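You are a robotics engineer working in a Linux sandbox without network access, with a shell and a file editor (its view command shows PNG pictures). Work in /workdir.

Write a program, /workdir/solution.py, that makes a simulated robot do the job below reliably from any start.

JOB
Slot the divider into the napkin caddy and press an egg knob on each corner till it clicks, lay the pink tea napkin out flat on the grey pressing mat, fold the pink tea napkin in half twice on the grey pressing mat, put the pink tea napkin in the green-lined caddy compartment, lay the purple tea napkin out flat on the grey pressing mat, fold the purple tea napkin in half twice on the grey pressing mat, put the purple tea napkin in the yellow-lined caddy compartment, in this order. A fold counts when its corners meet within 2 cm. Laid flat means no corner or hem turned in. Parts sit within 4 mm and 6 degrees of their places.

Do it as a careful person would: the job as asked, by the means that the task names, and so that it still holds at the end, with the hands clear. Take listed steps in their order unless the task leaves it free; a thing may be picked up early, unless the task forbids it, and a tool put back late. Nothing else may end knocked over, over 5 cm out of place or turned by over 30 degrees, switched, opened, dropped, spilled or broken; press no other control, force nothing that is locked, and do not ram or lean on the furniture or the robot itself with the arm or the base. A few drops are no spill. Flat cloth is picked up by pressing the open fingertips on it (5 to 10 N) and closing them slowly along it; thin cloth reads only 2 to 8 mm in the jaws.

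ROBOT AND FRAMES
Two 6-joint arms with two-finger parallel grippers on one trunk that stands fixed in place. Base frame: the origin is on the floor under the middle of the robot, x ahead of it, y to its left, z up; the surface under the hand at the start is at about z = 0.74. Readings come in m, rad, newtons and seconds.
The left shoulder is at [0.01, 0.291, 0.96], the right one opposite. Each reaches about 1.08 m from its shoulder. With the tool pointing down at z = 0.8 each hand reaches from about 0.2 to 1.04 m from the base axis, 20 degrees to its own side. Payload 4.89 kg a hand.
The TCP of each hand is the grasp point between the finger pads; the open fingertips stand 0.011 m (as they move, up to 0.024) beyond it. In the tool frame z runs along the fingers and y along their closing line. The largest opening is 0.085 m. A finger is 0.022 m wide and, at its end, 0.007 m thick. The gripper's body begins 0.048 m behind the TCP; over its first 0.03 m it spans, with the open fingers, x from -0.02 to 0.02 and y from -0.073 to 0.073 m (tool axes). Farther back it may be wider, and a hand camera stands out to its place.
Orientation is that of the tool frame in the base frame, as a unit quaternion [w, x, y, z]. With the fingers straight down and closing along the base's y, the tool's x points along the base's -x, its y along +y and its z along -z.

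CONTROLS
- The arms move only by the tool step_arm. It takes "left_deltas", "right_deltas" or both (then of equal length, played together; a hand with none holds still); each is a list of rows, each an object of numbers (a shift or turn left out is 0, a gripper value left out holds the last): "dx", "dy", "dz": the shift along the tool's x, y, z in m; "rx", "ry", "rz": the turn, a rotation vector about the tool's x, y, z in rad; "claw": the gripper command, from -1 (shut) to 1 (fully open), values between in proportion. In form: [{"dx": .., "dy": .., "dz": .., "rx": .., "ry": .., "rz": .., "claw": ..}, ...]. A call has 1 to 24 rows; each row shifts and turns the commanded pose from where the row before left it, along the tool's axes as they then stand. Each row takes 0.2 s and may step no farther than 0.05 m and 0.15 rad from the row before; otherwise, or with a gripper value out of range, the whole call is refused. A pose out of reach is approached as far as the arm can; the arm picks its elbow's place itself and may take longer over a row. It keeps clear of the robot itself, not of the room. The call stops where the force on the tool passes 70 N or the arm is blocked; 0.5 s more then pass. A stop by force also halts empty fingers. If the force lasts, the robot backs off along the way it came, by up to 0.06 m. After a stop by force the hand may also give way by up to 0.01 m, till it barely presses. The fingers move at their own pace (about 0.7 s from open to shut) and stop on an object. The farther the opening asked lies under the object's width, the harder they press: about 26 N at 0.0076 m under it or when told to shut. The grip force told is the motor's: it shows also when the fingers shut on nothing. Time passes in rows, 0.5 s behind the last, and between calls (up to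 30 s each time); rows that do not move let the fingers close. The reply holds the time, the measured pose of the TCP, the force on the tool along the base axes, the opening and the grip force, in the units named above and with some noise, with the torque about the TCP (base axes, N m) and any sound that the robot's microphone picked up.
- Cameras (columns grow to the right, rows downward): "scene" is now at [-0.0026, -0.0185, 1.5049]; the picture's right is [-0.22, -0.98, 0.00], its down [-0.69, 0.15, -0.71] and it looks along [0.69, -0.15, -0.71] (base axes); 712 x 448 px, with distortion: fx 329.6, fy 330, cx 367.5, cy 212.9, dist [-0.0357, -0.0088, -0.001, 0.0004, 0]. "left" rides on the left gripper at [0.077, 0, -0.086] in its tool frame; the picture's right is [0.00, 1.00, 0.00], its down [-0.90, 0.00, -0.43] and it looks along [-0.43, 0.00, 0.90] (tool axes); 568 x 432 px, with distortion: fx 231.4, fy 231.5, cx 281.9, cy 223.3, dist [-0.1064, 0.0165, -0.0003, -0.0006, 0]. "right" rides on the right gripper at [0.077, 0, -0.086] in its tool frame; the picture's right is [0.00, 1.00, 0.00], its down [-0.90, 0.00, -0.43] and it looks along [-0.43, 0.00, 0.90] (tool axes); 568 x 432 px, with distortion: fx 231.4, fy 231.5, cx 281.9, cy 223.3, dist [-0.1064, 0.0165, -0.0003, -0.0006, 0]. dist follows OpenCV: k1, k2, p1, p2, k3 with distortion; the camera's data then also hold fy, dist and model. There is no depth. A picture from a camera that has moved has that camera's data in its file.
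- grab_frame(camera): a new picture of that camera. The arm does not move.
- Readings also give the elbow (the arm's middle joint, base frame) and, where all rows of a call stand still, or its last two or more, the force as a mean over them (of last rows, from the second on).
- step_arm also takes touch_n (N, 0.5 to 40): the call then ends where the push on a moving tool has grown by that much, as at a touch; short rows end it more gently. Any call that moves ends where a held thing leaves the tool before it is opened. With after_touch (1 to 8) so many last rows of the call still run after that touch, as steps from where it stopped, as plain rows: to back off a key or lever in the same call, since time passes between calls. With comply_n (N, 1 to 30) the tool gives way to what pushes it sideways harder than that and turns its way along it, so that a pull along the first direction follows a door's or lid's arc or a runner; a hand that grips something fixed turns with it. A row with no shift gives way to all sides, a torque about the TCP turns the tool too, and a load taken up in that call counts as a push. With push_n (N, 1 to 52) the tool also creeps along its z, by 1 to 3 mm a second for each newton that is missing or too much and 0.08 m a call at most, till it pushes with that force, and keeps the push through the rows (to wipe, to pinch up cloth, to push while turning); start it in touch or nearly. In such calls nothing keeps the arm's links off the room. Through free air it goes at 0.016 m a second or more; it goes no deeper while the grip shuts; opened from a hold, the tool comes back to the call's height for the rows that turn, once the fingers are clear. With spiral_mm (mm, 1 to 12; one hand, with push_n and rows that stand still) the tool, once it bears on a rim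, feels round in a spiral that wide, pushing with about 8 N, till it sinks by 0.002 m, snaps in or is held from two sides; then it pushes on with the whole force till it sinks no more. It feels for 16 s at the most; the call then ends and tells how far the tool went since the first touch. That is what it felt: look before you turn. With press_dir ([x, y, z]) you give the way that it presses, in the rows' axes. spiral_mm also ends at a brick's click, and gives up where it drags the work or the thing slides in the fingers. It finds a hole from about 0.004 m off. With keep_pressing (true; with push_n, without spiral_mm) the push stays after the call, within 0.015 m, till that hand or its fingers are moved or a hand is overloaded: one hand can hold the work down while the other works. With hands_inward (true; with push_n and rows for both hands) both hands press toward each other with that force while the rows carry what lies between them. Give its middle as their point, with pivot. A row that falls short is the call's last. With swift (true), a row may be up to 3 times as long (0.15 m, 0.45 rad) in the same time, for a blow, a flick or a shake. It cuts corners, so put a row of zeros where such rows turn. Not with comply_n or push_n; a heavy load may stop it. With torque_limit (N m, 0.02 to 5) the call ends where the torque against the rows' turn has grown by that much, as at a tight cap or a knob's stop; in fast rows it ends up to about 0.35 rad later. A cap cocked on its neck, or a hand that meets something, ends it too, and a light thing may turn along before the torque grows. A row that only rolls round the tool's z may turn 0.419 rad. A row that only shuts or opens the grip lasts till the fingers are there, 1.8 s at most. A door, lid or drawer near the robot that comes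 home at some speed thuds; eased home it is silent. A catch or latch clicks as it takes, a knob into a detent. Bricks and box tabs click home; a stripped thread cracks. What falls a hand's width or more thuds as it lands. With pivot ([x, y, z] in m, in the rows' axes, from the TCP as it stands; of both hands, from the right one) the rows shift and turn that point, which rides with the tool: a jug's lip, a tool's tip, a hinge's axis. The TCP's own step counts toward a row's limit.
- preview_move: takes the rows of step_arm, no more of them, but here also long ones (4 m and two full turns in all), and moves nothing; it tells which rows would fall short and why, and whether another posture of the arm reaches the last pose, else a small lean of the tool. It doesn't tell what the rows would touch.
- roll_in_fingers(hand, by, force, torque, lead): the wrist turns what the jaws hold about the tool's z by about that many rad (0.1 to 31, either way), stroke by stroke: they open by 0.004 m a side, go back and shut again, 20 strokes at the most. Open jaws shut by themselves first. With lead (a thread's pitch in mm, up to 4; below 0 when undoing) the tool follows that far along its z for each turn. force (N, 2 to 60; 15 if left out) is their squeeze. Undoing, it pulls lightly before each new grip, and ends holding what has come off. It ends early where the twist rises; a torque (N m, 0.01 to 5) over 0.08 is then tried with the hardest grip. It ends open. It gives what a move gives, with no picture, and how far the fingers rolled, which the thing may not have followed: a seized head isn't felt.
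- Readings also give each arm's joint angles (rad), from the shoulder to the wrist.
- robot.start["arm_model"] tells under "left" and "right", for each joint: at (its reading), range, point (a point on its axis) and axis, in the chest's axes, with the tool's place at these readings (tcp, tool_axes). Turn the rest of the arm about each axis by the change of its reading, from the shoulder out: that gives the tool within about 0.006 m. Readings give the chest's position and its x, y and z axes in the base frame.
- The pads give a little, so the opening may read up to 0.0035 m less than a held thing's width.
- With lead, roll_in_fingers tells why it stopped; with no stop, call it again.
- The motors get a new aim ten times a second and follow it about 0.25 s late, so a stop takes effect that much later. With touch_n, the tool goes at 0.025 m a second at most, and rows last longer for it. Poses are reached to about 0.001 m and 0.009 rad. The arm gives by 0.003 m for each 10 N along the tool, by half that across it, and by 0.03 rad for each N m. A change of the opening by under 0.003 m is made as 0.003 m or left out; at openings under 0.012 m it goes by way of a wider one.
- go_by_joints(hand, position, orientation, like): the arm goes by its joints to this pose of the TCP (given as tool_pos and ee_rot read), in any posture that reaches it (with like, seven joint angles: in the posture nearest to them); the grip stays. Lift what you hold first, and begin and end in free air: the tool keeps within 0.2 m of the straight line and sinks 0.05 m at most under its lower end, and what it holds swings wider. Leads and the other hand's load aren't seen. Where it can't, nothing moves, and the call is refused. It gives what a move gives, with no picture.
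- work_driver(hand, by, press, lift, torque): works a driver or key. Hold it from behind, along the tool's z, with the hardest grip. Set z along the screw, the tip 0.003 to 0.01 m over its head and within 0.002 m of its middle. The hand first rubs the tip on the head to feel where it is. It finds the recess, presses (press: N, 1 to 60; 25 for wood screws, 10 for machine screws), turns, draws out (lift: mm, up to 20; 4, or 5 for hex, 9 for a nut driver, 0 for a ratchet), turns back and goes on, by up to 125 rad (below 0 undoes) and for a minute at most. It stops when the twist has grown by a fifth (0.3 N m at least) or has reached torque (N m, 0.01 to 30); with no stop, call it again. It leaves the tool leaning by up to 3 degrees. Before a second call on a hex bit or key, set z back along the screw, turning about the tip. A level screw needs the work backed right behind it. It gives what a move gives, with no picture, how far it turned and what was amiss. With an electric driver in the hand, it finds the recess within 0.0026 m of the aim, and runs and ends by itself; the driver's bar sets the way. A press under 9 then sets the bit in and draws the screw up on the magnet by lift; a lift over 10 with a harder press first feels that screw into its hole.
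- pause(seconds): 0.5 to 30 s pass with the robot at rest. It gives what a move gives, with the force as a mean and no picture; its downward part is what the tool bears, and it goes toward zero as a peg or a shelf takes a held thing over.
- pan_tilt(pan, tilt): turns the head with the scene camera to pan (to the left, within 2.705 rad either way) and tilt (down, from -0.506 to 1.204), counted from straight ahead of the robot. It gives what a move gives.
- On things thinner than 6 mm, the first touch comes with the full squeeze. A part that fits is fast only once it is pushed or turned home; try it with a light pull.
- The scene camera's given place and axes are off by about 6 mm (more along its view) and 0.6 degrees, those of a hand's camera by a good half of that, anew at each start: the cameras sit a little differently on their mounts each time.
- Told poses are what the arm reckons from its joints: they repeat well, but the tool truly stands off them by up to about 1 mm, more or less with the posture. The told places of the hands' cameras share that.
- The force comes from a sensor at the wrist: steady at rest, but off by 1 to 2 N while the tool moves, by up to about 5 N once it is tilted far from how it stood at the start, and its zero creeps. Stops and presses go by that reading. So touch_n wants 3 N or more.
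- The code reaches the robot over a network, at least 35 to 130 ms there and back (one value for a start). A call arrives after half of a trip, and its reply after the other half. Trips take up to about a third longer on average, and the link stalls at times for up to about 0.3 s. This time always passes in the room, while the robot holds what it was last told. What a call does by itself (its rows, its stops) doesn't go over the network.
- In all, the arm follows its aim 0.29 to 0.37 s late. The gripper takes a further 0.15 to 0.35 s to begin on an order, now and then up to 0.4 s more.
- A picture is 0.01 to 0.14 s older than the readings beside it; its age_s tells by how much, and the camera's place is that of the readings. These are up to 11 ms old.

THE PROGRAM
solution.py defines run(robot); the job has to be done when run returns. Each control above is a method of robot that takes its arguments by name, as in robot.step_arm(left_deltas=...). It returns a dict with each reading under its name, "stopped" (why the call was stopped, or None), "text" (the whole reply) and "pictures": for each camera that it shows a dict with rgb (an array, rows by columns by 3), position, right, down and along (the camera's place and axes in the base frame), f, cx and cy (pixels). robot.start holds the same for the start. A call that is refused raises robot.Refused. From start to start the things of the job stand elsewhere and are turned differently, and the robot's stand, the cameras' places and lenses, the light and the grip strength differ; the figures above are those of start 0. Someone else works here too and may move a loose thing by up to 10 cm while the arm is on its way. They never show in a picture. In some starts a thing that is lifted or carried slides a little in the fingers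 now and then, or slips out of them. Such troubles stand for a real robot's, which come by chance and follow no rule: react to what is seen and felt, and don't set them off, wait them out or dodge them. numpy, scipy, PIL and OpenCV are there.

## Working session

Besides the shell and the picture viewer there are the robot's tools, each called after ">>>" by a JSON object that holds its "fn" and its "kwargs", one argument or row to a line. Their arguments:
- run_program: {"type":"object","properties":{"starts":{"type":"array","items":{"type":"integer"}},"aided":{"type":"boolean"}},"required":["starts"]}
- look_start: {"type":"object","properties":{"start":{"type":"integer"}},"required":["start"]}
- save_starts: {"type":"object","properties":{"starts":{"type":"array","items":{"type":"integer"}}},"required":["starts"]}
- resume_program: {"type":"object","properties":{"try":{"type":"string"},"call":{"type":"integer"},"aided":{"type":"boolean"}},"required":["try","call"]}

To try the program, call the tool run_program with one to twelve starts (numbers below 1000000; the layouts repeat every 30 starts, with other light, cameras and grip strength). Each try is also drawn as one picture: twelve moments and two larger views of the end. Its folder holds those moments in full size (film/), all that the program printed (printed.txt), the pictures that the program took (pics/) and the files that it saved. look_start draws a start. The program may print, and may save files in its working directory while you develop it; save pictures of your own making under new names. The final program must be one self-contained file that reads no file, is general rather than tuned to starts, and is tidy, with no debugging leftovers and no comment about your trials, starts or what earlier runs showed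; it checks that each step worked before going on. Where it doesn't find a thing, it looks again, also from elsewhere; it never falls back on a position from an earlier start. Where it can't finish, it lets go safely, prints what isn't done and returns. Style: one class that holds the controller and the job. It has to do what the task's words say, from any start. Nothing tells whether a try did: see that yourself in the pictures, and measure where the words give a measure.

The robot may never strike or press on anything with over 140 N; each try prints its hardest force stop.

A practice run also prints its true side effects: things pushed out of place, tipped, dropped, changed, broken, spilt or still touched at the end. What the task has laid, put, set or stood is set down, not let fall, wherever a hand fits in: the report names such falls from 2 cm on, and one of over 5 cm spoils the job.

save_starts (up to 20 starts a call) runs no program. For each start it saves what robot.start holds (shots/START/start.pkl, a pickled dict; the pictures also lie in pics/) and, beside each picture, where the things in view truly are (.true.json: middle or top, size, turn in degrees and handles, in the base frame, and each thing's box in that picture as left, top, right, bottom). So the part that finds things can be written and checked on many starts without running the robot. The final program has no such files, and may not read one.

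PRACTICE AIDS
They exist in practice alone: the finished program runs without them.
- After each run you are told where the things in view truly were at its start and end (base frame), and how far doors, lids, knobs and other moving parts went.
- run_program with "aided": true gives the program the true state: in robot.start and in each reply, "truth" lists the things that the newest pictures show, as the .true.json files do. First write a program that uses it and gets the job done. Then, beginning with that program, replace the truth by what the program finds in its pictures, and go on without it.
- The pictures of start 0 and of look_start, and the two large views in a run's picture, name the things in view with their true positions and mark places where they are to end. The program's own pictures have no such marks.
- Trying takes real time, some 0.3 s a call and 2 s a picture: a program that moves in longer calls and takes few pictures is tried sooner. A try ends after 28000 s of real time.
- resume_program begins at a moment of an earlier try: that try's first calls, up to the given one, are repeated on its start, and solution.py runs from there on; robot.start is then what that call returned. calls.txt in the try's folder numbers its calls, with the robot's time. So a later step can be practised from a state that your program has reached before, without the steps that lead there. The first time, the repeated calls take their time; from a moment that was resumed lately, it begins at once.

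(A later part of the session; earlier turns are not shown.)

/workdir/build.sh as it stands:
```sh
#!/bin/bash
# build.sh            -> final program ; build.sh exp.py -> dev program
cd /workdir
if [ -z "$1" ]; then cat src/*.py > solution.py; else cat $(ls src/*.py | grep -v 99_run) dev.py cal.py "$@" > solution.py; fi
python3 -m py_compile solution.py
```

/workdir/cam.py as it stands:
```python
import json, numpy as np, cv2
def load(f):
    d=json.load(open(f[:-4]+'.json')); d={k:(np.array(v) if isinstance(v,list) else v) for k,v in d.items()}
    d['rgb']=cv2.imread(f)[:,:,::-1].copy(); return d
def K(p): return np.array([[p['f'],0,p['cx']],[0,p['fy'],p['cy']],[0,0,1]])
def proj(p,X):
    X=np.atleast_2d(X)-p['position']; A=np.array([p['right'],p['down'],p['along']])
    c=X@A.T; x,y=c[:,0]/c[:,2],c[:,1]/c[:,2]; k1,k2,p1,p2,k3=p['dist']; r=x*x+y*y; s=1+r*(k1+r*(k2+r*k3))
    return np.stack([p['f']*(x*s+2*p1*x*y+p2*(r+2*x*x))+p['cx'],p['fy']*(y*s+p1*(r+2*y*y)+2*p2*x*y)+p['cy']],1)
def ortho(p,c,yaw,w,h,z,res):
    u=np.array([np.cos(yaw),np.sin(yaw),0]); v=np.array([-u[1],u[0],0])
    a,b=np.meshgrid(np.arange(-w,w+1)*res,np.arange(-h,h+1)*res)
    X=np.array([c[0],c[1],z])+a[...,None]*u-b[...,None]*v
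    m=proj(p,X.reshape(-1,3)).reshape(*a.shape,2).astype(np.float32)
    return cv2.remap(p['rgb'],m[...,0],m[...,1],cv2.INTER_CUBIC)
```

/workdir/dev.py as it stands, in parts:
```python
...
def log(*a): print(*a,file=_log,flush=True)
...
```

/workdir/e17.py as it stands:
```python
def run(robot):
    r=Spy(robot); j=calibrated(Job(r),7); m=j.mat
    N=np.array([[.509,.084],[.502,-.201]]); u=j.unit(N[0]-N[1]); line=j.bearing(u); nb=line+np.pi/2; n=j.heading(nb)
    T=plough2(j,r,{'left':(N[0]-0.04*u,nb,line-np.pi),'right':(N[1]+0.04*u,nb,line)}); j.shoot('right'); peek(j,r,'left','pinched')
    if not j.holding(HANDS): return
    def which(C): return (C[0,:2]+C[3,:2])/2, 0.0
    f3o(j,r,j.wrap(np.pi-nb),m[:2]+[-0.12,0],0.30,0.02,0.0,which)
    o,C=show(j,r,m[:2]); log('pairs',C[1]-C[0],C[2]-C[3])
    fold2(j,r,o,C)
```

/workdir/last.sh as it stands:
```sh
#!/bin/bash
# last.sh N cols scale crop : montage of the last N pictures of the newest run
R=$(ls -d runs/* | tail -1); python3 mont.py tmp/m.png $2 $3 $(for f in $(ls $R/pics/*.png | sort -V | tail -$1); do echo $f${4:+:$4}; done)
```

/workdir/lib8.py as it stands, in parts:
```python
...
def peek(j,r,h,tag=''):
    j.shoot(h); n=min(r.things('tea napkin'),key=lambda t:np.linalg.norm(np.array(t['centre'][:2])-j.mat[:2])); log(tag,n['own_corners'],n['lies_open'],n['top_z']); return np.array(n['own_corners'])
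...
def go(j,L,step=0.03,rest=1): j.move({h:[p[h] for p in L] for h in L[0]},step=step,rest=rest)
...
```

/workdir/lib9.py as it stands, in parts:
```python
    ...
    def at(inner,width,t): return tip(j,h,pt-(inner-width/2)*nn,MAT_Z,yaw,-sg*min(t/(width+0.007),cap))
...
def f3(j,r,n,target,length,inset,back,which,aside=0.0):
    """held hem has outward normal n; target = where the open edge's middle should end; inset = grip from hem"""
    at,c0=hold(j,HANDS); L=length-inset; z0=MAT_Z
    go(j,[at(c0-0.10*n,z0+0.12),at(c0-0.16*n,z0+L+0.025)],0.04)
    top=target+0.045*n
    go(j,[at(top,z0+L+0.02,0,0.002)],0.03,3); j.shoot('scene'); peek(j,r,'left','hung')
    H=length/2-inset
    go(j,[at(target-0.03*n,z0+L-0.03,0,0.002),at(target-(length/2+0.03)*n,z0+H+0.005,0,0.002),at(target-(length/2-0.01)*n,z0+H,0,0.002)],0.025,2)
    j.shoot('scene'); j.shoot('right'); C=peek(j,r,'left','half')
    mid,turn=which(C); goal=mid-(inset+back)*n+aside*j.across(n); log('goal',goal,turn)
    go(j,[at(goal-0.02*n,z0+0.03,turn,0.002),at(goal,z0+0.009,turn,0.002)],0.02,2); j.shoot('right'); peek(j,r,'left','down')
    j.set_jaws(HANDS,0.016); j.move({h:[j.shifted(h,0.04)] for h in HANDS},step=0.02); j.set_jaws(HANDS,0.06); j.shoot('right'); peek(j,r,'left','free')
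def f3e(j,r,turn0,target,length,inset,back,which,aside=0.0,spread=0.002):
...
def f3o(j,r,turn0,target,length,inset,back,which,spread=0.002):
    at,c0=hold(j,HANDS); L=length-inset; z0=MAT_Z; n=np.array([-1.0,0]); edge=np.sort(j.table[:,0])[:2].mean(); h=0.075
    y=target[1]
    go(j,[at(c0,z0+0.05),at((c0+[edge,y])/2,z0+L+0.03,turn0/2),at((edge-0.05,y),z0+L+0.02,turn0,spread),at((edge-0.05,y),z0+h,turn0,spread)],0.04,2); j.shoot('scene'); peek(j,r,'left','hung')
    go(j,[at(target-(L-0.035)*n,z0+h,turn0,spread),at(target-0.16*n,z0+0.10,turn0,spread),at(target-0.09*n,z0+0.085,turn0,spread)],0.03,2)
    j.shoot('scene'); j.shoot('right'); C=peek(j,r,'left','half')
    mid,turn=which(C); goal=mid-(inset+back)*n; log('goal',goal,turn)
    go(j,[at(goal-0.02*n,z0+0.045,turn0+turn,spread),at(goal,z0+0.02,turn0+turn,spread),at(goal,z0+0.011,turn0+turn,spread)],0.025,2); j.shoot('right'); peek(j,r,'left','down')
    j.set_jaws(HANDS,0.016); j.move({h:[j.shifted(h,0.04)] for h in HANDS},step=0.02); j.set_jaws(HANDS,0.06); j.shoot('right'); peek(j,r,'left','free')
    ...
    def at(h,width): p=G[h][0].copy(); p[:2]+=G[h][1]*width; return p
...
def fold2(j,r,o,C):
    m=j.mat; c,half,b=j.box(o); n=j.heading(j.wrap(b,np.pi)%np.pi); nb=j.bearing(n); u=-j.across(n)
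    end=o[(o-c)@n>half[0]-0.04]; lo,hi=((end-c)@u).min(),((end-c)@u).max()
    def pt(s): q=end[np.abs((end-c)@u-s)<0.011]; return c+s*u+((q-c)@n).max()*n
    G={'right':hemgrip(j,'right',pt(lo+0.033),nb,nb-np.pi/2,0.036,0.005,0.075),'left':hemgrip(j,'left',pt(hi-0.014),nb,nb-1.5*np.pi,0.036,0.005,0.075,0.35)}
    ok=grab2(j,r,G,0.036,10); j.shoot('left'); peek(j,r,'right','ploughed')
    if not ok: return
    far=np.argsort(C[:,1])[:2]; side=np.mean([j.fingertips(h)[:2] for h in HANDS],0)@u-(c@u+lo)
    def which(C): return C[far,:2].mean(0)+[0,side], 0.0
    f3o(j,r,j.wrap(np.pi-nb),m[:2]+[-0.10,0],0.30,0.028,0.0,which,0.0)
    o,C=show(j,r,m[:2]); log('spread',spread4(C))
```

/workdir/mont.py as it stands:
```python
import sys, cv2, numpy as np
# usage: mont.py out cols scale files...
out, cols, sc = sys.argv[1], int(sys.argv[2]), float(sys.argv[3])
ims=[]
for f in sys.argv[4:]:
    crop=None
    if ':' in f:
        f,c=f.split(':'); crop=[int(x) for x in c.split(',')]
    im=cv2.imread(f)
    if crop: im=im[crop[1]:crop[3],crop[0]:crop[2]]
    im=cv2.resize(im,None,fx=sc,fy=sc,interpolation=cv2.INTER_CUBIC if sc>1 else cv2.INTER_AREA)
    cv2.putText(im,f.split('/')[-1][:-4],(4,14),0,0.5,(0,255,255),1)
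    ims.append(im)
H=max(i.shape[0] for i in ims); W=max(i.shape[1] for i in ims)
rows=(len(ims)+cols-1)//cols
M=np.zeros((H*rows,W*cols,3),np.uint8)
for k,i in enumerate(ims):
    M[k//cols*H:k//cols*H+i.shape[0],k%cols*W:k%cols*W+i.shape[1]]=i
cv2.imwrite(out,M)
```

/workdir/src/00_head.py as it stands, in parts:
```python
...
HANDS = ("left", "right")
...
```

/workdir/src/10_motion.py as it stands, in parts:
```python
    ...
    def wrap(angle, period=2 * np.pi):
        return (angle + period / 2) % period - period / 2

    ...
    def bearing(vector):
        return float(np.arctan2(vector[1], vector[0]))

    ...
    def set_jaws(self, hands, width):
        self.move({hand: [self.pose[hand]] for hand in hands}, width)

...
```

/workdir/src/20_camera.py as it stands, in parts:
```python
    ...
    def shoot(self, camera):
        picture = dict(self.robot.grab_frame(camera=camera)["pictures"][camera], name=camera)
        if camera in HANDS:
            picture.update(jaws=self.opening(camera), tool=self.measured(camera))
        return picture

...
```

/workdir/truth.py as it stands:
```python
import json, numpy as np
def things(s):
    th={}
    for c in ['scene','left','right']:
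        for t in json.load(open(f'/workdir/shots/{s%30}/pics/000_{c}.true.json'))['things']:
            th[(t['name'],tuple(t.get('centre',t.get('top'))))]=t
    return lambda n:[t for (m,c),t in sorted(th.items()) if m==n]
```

```bash
cd /workdir; cat runs/038_start7/log.txt | cut -c1-130 | head -70; head -1 runs/038_start7/log.txt; sed -n 2p runs/038_start7/log.txt | cut -c1-900
```

```text
x left far True
{'stopped': None, 'text': 'every row is in reach', 'every row is in reach': '', 'truth': [{'name': 'napkin caddy', 'centre': [0.70
   0 0 0.18 left hand would fall short: row 1 (row 1: the arm would meet the other arm; short by 0.011 m and 0.0 rad; no clear pos
   0 0.2 0.14 left hand would fall short: row 1 (row 1: the arm would meet the other arm; short by 0.015 m and 0.0 rad; no clear p
   0 0.35 0.1 left hand would fall short: row 1 (row 1: the arm would meet the other arm; short by 0.03 m and 0.0 rad; no clear po
   0 0.5 0.06 every row is in reach
   0 0.7 0.06 every row is in reach
   0.2 0 0.14 right hand would fall short: row 1 (row 1: the arm would meet the other arm; short by 0.022 m and 0.0 rad; no clear 
   0.35 0 0.1 right hand would fall short: row 1 (row 1: the arm would meet the other arm; short by 0.032 m and 0.0 rad; no clear 
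   0.5 0 0.06 every row is in reach
   0.7 0 0.06 every row is in reach
   0.15 0.15 0.12 left hand would fall short: row 1 (row 1: the arm would meet the other arm; short by 0.019 m and 0.07 rad; anoth
   0.25 0.25 0.06 every row is in reach
x right far False
   0 0 None left hand would fall short: row 1 (row 1: the arm would meet the other arm; short by 0.045 m and 0.0 rad; another post
   0 0.2 None left hand would fall short: row 1 (row 1: the arm would meet the other arm; short by 0.028 m and 0.0 rad; another po
   0 0.35 0.14 left hand would fall short: row 1 (row 1: the arm would meet the other arm; short by 0.019 m and 0.0 rad; another p
   0 0.5 0.09 left hand would fall short: row 1 (row 1: the arm would meet the other arm; short by 0.025 m and 0.0 rad; another po
   0 0.7 None left hand would fall short: row 1 (row 1: the arm would meet the other arm; short by 0.003 m and 0.0 rad; another po
   0.2 0 None left hand would fall short: row 1 (row 1: the arm would meet the other arm; short by 0.031 m and 0.017 rad; another 
   0.35 0 0.14 left hand would fall short: row 1 (row 1: the arm would meet the other arm; short by 0.038 m and 0.052 rad; another
   0.5 0 0.1 left hand would fall short: row 1 (row 1: the arm would meet the other arm; short by 0.031 m and 0.052 rad; another p
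   0.7 0 0.06 every row is in reach
   0.15 0.15 0.16 left hand would fall short: row 1 (row 1: the arm would meet the other arm; short by 0.037 m and 0.017 rad; anot
   0.25 0.25 0.09 left hand would fall short: row 1 (row 1: the arm would meet the other arm; short by 0.032 m and 0.017 rad; anot
y True
   0 0 0.08 left hand would fall short: row 1 (row 1: the arm would meet the other arm; short by 0.009 m and 0.0 rad; another post
   0 0.2 0.06 every row is in reach
   0 0.35 0.06 every row is in reach
   0 0.5 0.06 every row is in reach
   0 0.7 0.06 every row is in reach
   0.2 0 0.06 every row is in reach
   0.35 0 0.06 every row is in reach
   0.5 0 0.06 every row is in reach
   0.7 0 0.06 every row is in reach
   0.15 0.15 0.06 every row is in reach
   0.25 0.25 0.06 every row is in reach
y near True
   0 0 0.08 left hand would fall short: row 1 (row 1: the arm would meet the other arm; short by 0.011 m and 0.0 rad; another post
   0 0.2 0.06 every row is in reach
   0 0.35 0.06 every row is in reach
   0 0.5 0.06 every row is in reach
   0 0.7 0.06 every row is in reach
   0.2 0 0.06 every row is in reach
   0.35 0 0.06 every row is in reach
   0.5 0 0.06 every row is in reach
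   0.7 0 0.06 every row is in reach
   0.15 0.15 0.06 every row is in reach
   0.25 0.25 0.06 every row is in reach
x right far at left end True
   0 0 0.14 left hand would fall short: row 1 (row 1: the arm would meet the other arm; short by 0.018 m and 0.0 rad; another post
   0 0.2 0.11 left hand would fall short: row 1 (row 1: the arm would meet the other arm; short by 0.01 m and 0.0 rad; no clear po
   0 0.35 0.07 left hand would fall short: row 1 (row 1: the arm would meet the other arm; short by 0.013 m and 0.0 rad; no clear 
   0 0.5 0.06 every row is in reach
   0 0.7 0.06 every row is in reach
   0.2 0 0.1 right hand would fall short: row 1 (row 1: the arm would meet the other arm; short by 0.013 m and 0.0 rad; no clear p
   0.35 0 0.06 every row is in reach
   0.5 0 0.06 every row is in reach
   0.7 0 0.06 every row is in reach
   0.15 0.15 0.08 left hand would fall short: row 1 (row 1: the arm would meet the other arm; short by 0.012 m and 0.035 rad; anot
   0.25 0.25 0.06 every row is in reach
x left far True
{'stopped': None, 'text': 'every row is in reach', 'every row is in reach': '', 'truth': [{'name': 'napkin caddy', 'centre': [0.704, -0.407, 0.76], 'size': [0.196, 0.412, 0.04], 'yaw': 103.0, 'tilt': 0, 'foot_top_z': [0.74, 0.78]}, {'name': 'caddy divider', 'centre': [0.697, -0.124, 0.771], 'size': [0.196, 0.01, 0.052], 'yaw': -79.0, 'tilt': 0, 'foot_top_z': [0.745, 0.797]}, {'name': 'egg knob', 'centre': [0.781, -0.016, 0.76], 'size': [0.025, 0.024, 0.031], 'yaw': -84.0, 'tilt': 0, 'foot_top_z': [0.745, 0.776]}, {'name': 'egg knob', 'centre': [0.523, 0.014, 0.76], 'size': [0.025, 0.024, 0.031], 'yaw': 85.0, 'tilt': 0, 'foot_top_z': [0.745, 0.776]}, {'name': 'egg knob', 'centre': [0.519, -0.042, 0.76], 'size': [0.025, 0.024, 0.031], 'yaw': 164.0, 'tilt':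 0, 'foot_top_z': [0.745, 0.776]}, {'name': 'egg knob', 'centre': [0.612, -0.158, 0.76], 'size': [0.025, 0.024, 0.031], 'yaw': -159.0, '
```

```bash
cd /workdir
python3 - <<'E'
s=open('lib9.py').read()
a=s.index("    go(j,[at(target-(L-0.035)*n"); b=s.index("    j.set_jaws(HANDS,0.016)",a)
s=s[:a]+'''    R=length/2-inset-0.003
    go(j,[at(target-(L-0.035)*n,z0+h,turn0,spread),at(target-(length/2+0.005)*n,z0+R,turn0,spread)],0.03,2)
    j.shoot('scene'); j.shoot('right'); C=peek(j,r,'left','half')
    mid,turn=which(C); goal=mid-(inset+back)*n; log('goal',goal,turn); s=goal-R*n
    arc=[at(s+R*np.sin(a)*n,z0+max(R*np.cos(a),0.011),turn0+turn,spread) for a in (0.0,0.4,0.8,1.2,np.pi/2)]
    go(j,arc[:3],0.025,0); j.shoot('left'); go(j,arc[3:],0.025,2); j.shoot('right'); peek(j,r,'left','down')
'''+s[b:]
s=s.replace("nb-np.pi/2,0.036,0.005,0.075)","nb-np.pi/2,0.036,0.005,0.075,0.27)").replace("0.075,0.35)","0.075,0.27)")
open('lib9.py','w').write(s)
s=open('e17.py').read()
s=s.replace("/2, 0.0","/2, j.wrap(j.bearing(C[3]-C[0])-np.pi/2)")
open('e17.py','w').write(s)
E
./build.sh lib8.py lib9.py e17.py
```

```text
(no output)
```

>>> {"fn": "resume_program", "kwargs": {
  "try": "028_start7",
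  "call": 202,
  "aided": true
}}

```text
start 7: the program ran to its end; ended at 410 s after 57 calls; force stops 0; side effects: none; picture: runs/039_start7/film.png
truly, at the start (base frame, m): napkin caddy middle [0.704, -0.407, 0.76], turned 103.0 degrees; caddy divider middle [0.697, -0.124, 0.771], turned -79.0 degrees; egg knob middle [0.781, -0.016, 0.76], turned -84.0 degrees; egg knob middle [0.523, 0.014, 0.76], turned 85.0 degrees; egg knob middle [0.519, -0.042, 0.76], turned 164.0 degrees; egg knob middle [0.612, -0.158, 0.76], turned -159.0 degrees; tea napkin middle [0.534, 0.286, 0.762], its own corners [[0.551, 0.381, 0.741], [0.557, 0.276, 0.74], [0.502, 0.181, 0.741], [0.556, 0.292, 0.795]], 18% lying open; grey pressing mat top [0.653, -0.058, 0.745], turned -90.0 degrees; green-lined caddy compartment top [0.798, -0.385, 0.748], turned 103.0 degrees; tea napkin middle [0.823, 0.264, 0.755], its own corners [[0.704, 0.305, 0.751], [0.734, 0.247, 0.747], [0.946, 0.23, 0.741], [0.855, 0.38, 0.744]], 30% lying open; yellow-lined caddy compartment top [0.611, -0.429, 0.748], turned 103.0 degrees
truly, at the end (base frame, m): napkin caddy middle [0.705, -0.407, 0.76], turned 103.0 degrees; caddy divider middle [0.705, -0.408, 0.778], turned -77.0 degrees; egg knob middle [0.915, -0.444, 0.788], turned 43.0 degrees; egg knob middle [0.876, -0.281, 0.788], turned 142.0 degrees; egg knob middle [0.495, -0.37, 0.788], turned 170.0 degrees; tea napkin middle [0.609, -0.069, 0.751], its own corners [[0.538, -0.143, 0.746], [0.537, -0.129, 0.746], [0.548, -0.126, 0.767], [0.539, -0.132, 0.751]], 22% lying open; grey pressing mat top [0.653, -0.058, 0.745], turned -90.0 degrees; green-lined caddy compartment top [0.798, -0.385, 0.748], turned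 103.0 degrees; tea napkin middle [0.823, 0.264, 0.755], its own corners [[0.704, 0.305, 0.751], [0.734, 0.247, 0.747], [0.946, 0.23, 0.741], [0.855, 0.38, 0.744]], 30% lying open; yellow-lined caddy compartment top [0.611, -0.429, 0.748], turned 103.0 degrees
```

```bash
cd /workdir; cat runs/039_start7/log.txt | cut -c1-200 | tail -42; ./last.sh 20 5 1.0 100,60,480,340
```

```text
pinched [[0.794, -0.224, 0.747], [0.506, -0.195, 0.754], [0.519, 0.081, 0.769], [0.791, 0.065, 0.762]] 0.93 0.769
  . t=348.1/30 n19 l 0.3590 0.0468 0.8409 f+0.4-1.3+0.3 o1.8 g30 r 0.3577 -0.1624 0.8429 f-0.2+1.1+0.8 o2.1 g5  
hung [[0.384, -0.224, 0.548], [0.336, -0.186, 0.817], [0.368, 0.085, 0.828], [0.397, 0.058, 0.546]] 0.1 0.829
  . t=352.9/44 n20 l 0.6878 0.0466 0.8936 f+0.7-0.7-0.2 o1.8 g29 r 0.6870 -0.1615 0.8945 f-0.3+0.3+0.4 o2.1 g5  
half [[0.532, -0.228, 0.75], [0.667, -0.188, 0.867], [0.682, 0.085, 0.88], [0.515, 0.063, 0.746]] 0.59 0.881
goal [ 0.5435 -0.0825] 0.05835292185114138
  . t=355.3/51 n8 l 0.5734 0.0220 0.8552 f+0.3-0.8+0.7 o1.8 g30 r 0.5846 -0.1860 0.8560 f-0.4+0.4+0.4 o2.1 g5  
  . t=357.5/58 n7 l 0.5379 0.0220 0.7779 f+0.2-0.6+0.3 o1.8 g30 r 0.5481 -0.1866 0.7786 f+0.2+0.3+0.9 o2.1 g5  
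down [[0.531, -0.227, 0.748], [0.534, -0.219, 0.749], [0.526, 0.058, 0.764], [0.518, 0.064, 0.746]] 0.43 0.778
  . t=359.1/62 n1 l 0.5378 0.0219 0.7770 f+0.2-0.1+0.7 o15.7 g0 r 0.5491 -0.1865 0.7787 f+0.1-0.6+0.4 o16.1 g0  
  . t=360.1/64 n2 l 0.5375 0.0221 0.8172 f+0.0+0.0-0.1 o15.7 g0 r 0.5489 -0.1867 0.8185 f+0.2-0.6+0.4 o16.1 g0  
  . t=361.8/65 n1 l 0.5376 0.0221 0.8172 f+0.3-0.2-0.2 o60.5 g0 r 0.5490 -0.1866 0.8185 f+0.3-0.5+0.6 o59.8 g0  
free [[0.531, -0.228, 0.749], [0.528, -0.222, 0.748], [0.522, 0.056, 0.759], [0.518, 0.064, 0.746]] 0.43 0.779
   TRUE nap [0.587, -0.083, 0.751] [[0.531, -0.228, 0.749], [0.528, -0.222, 0.748], [0.522, 0.056, 0.759], [0.518, 0.064, 0.746]] 0.43 0.779
   area 0.426 [0.3135 0.1384]
pairs [-0.003  0.006 -0.001] [ 0.004 -0.008  0.013]
  . t=375.4/76 n24 l 0.6357 0.0809 0.8282 f+0.6-0.1+0.0 o36.4 g0 r 0.5490 0.0531 0.8289 f-0.3-0.5+1.1 o36.7 g0  
  . t=376.7/78 n3 l 0.6437 0.0598 0.7989 f+0.3-0.4+0.1 o36.4 g0 r 0.5414 0.0567 0.7995 f-0.1-0.4+1.0 o36.7 g0  
  . t=377.8/80 n2 l 0.6441 0.0602 0.7714 f-0.3-0.5+3.6 o36.4 g0 r 0.5417 0.0570 0.7720 f-0.1-0.7+4.4 o36.7 g0  
  . t=379.1/83 n3 l 0.6440 0.0598 0.7711 f-0.1+1.3+11.2 o36.7 g2 r 0.5417 0.0578 0.7714 f-3.0-0.3+9.0 o37.1 g0 {'push_n': 10} 
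M [[0.28, 0.27, 0.07], [0.3, 0.07, 0.04]]
  . t=380.8/87 n2 l 0.6442 0.0547 0.7717 f-0.3+7.5+10.6 o21.3 g4 r 0.5427 0.0509 0.7725 f+0.0+6.0+7.8 o21.3 g3 {'push_n': 10} 
M [[0.25, 0.08, -0.03], [0.37, 0.08, 0.06]]
  . t=382.9/95 n4 l 0.6446 0.0430 0.7714 f+1.6+4.2+9.9 o1.8 g30 r 0.5435 0.0399 0.7723 f-1.1+0.3+11.6 o4.6 g10 {'push_n': 10} 
M [[-0.07, 0.08, -0.02], [0.08, 0.09, 0.04]]
  . t=384.0/101 n2 l 0.6437 0.0418 0.7786 f+0.3-0.1-0.9 o1.8 g29 r 0.5434 0.0392 0.7785 f+0.7-0.6+0.9 o2.8 g5  
ploughed [[0.531, -0.228, 0.749], [0.527, -0.221, 0.75], [0.523, 0.036, 0.769], [0.522, 0.05, 0.755]] 0.41 0.774
  . t=389.4/128 n23 l 0.3581 -0.0065 0.8420 f+0.6-1.3+0.9 o1.8 g30 r 0.3570 -0.1090 0.8440 f-0.7+0.7-0.1 o2.4 g6  
hung [[0.341, -0.141, 0.546], [0.357, -0.135, 0.552], [0.358, -0.127, 0.835], [0.343, -0.129, 0.821]] 0.07 0.837
  . t=394.4/155 n21 l 0.7071 -0.0070 0.8870 f+0.3-0.5+0.2 o1.8 g30 r 0.7052 -0.1085 0.8865 f-0.3-0.1-0.2 o2.4 g5  
half [[0.539, -0.144, 0.749], [0.537, -0.129, 0.746], [0.706, -0.127, 0.877], [0.692, -0.129, 0.863]] 0.27 0.879
goal [ 0.566  -0.0589] 0.0
  . t=396.3/169 n5 l 0.5982 -0.0083 0.8510 f+0.7-0.6+0.8 o1.8 g30 r 0.5970 -0.1100 0.8510 f-0.1+0.2-0.2 o2.4 g5  
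  . t=398.2/183 n6 l 0.5649 -0.0082 0.7795 f+0.6-0.7+1.0 o1.8 g30 r 0.5630 -0.1101 0.7792 f-0.8+0.1+1.6 o2.8 g5  
down [[0.539, -0.144, 0.75], [0.537, -0.129, 0.746], [0.563, -0.129, 0.77], [0.548, -0.128, 0.756]] 0.23 0.776
  . t=399.6/192 n1 l 0.5649 -0.0082 0.7796 f+0.7-0.5+0.8 o15.7 g0 r 0.5630 -0.1101 0.7792 f-0.4+0.1+1.1 o15.7 g0  
  . t=400.7/196 n2 l 0.5650 -0.0084 0.8197 f+0.5+0.0-0.3 o15.7 g0 r 0.5629 -0.1101 0.8190 f+0.5+0.0-0.4 o15.7 g0  
  . t=402.4/198 n1 l 0.5649 -0.0085 0.8196 f+0.5-0.2-0.2 o59.8 g0 r 0.5628 -0.1100 0.8191 f+0.2+0.1-0.2 o60.9 g0  
free [[0.538, -0.143, 0.746], [0.537, -0.129, 0.746], [0.548, -0.126, 0.767], [0.539, -0.132, 0.751]] 0.22 0.777
   TRUE nap [0.609, -0.069, 0.751] [[0.538, -0.143, 0.746], [0.537, -0.129, 0.746], [0.548, -0.126, 0.767], [0.539, -0.132, 0.751]] 0.22 0.777
   area 0.224 [0.1532 0.1426]
spread 0.028809720581775878
```

View /workdir/tmp/m.png

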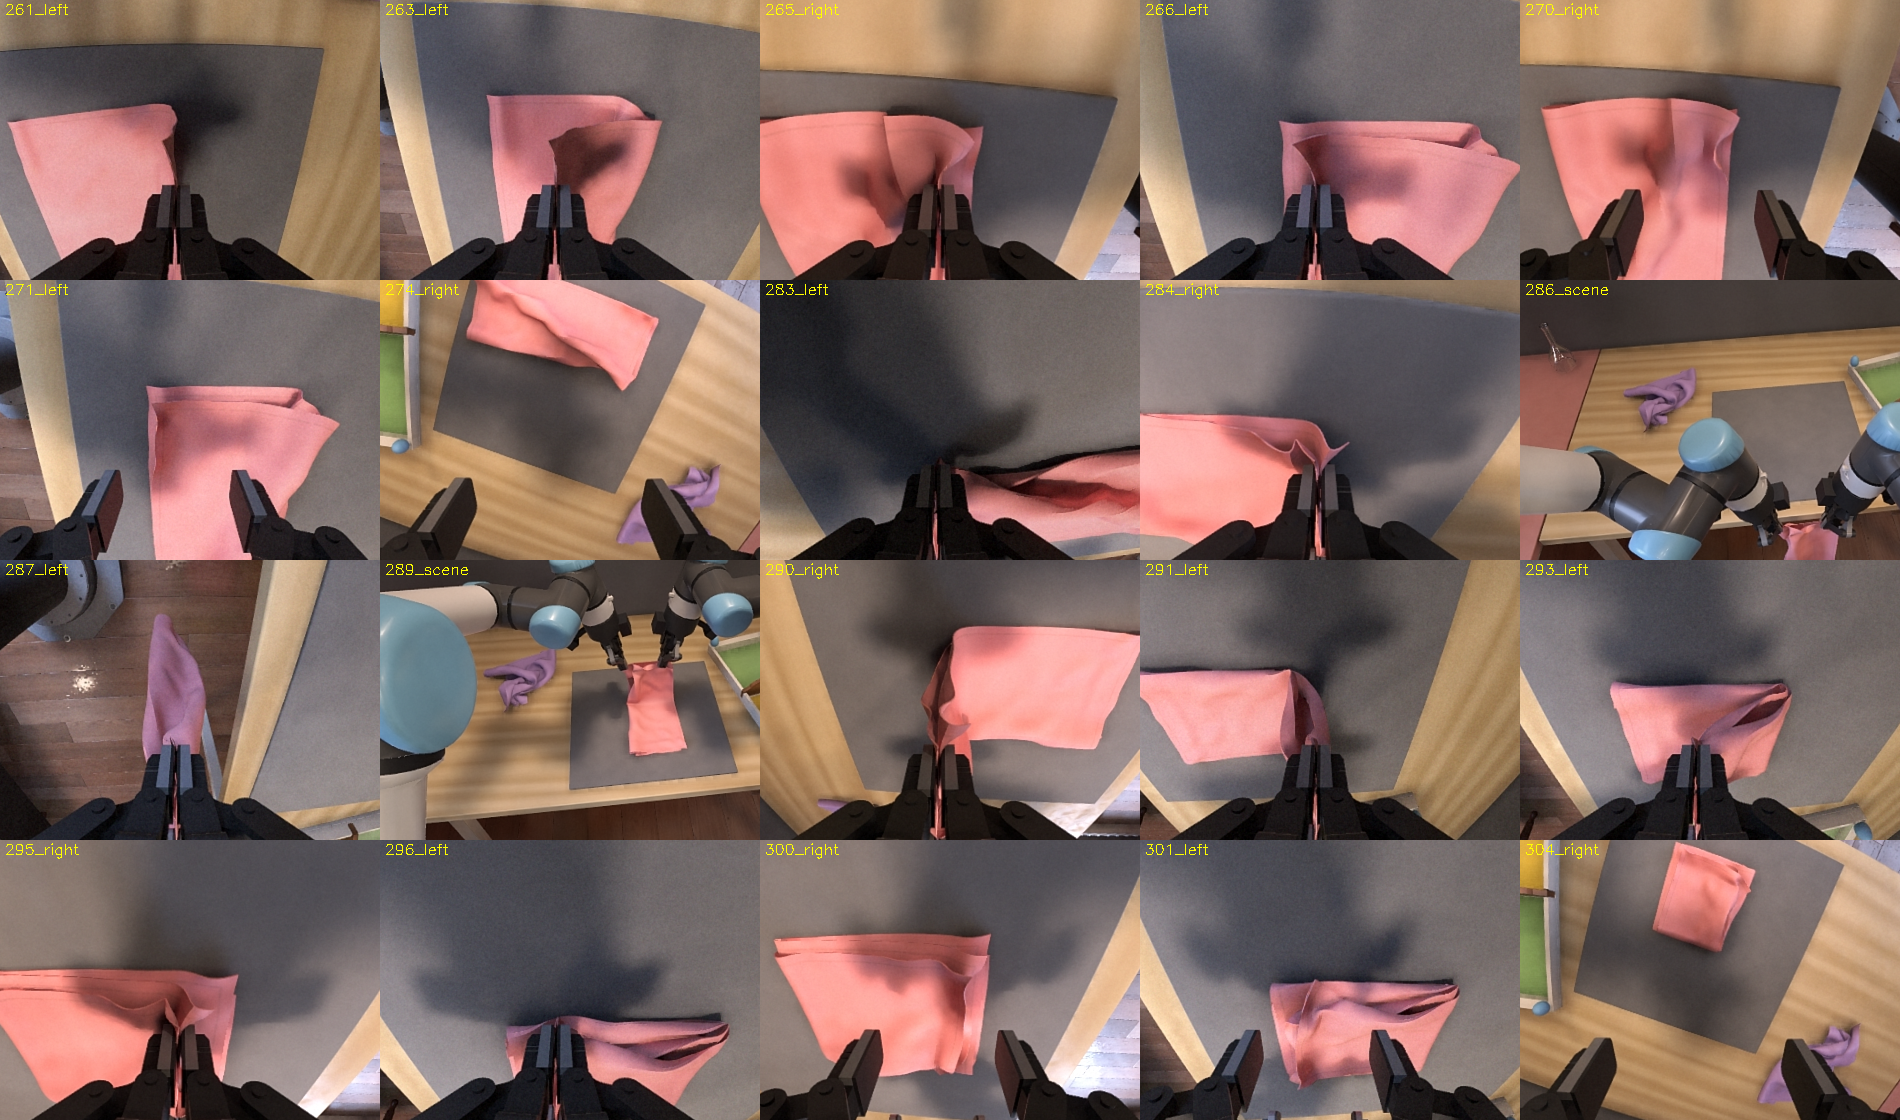

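```bash
cd /workdir
ls runs/011_start0/pics | head; ls runs/017_start7/pics/*.png | tail -12; python3 - <<'E'
from cam import *
from truth import things
import glob
ims=[]
for s in (0,4,5,13,17,28):
    fs=sorted(glob.glob(f'runs/011_start{s}/pics/*left.png'))
    fs=[f for f in fs if '000_' not in f][:2]
    for f,n in zip(fs,things(s)('tea napkin')):
        im=ortho(load(f),n['centre'],-np.pi/2,200,200,.75,.00075).copy()
        for c in n['own_corners']:
            p=load(f); q=proj(p,np.array(c))
            cv2.circle(im,(int(200-(c[1]-n['centre'][1])/.00075),int(200-(c[0]-n['centre'][0])/.00075)),4,(0,0,255),1)
        ims.append(im)
cv2.imwrite('tmp/m.png',np.vstack([np.hstack(ims[i:i+4]) for i in (0,4,8)])[:,:,::-1])
E
```

```text
000_left.json
000_left.png
000_right.json
000_right.png
000_scene.json
000_scene.png
003_left.json
003_left.png
006_left.json
006_left.png
runs/017_start7/pics/166_left.png
runs/017_start7/pics/174_scene.png
runs/017_start7/pics/186_scene.png
runs/017_start7/pics/188_scene.png
runs/017_start7/pics/193_right.png
```

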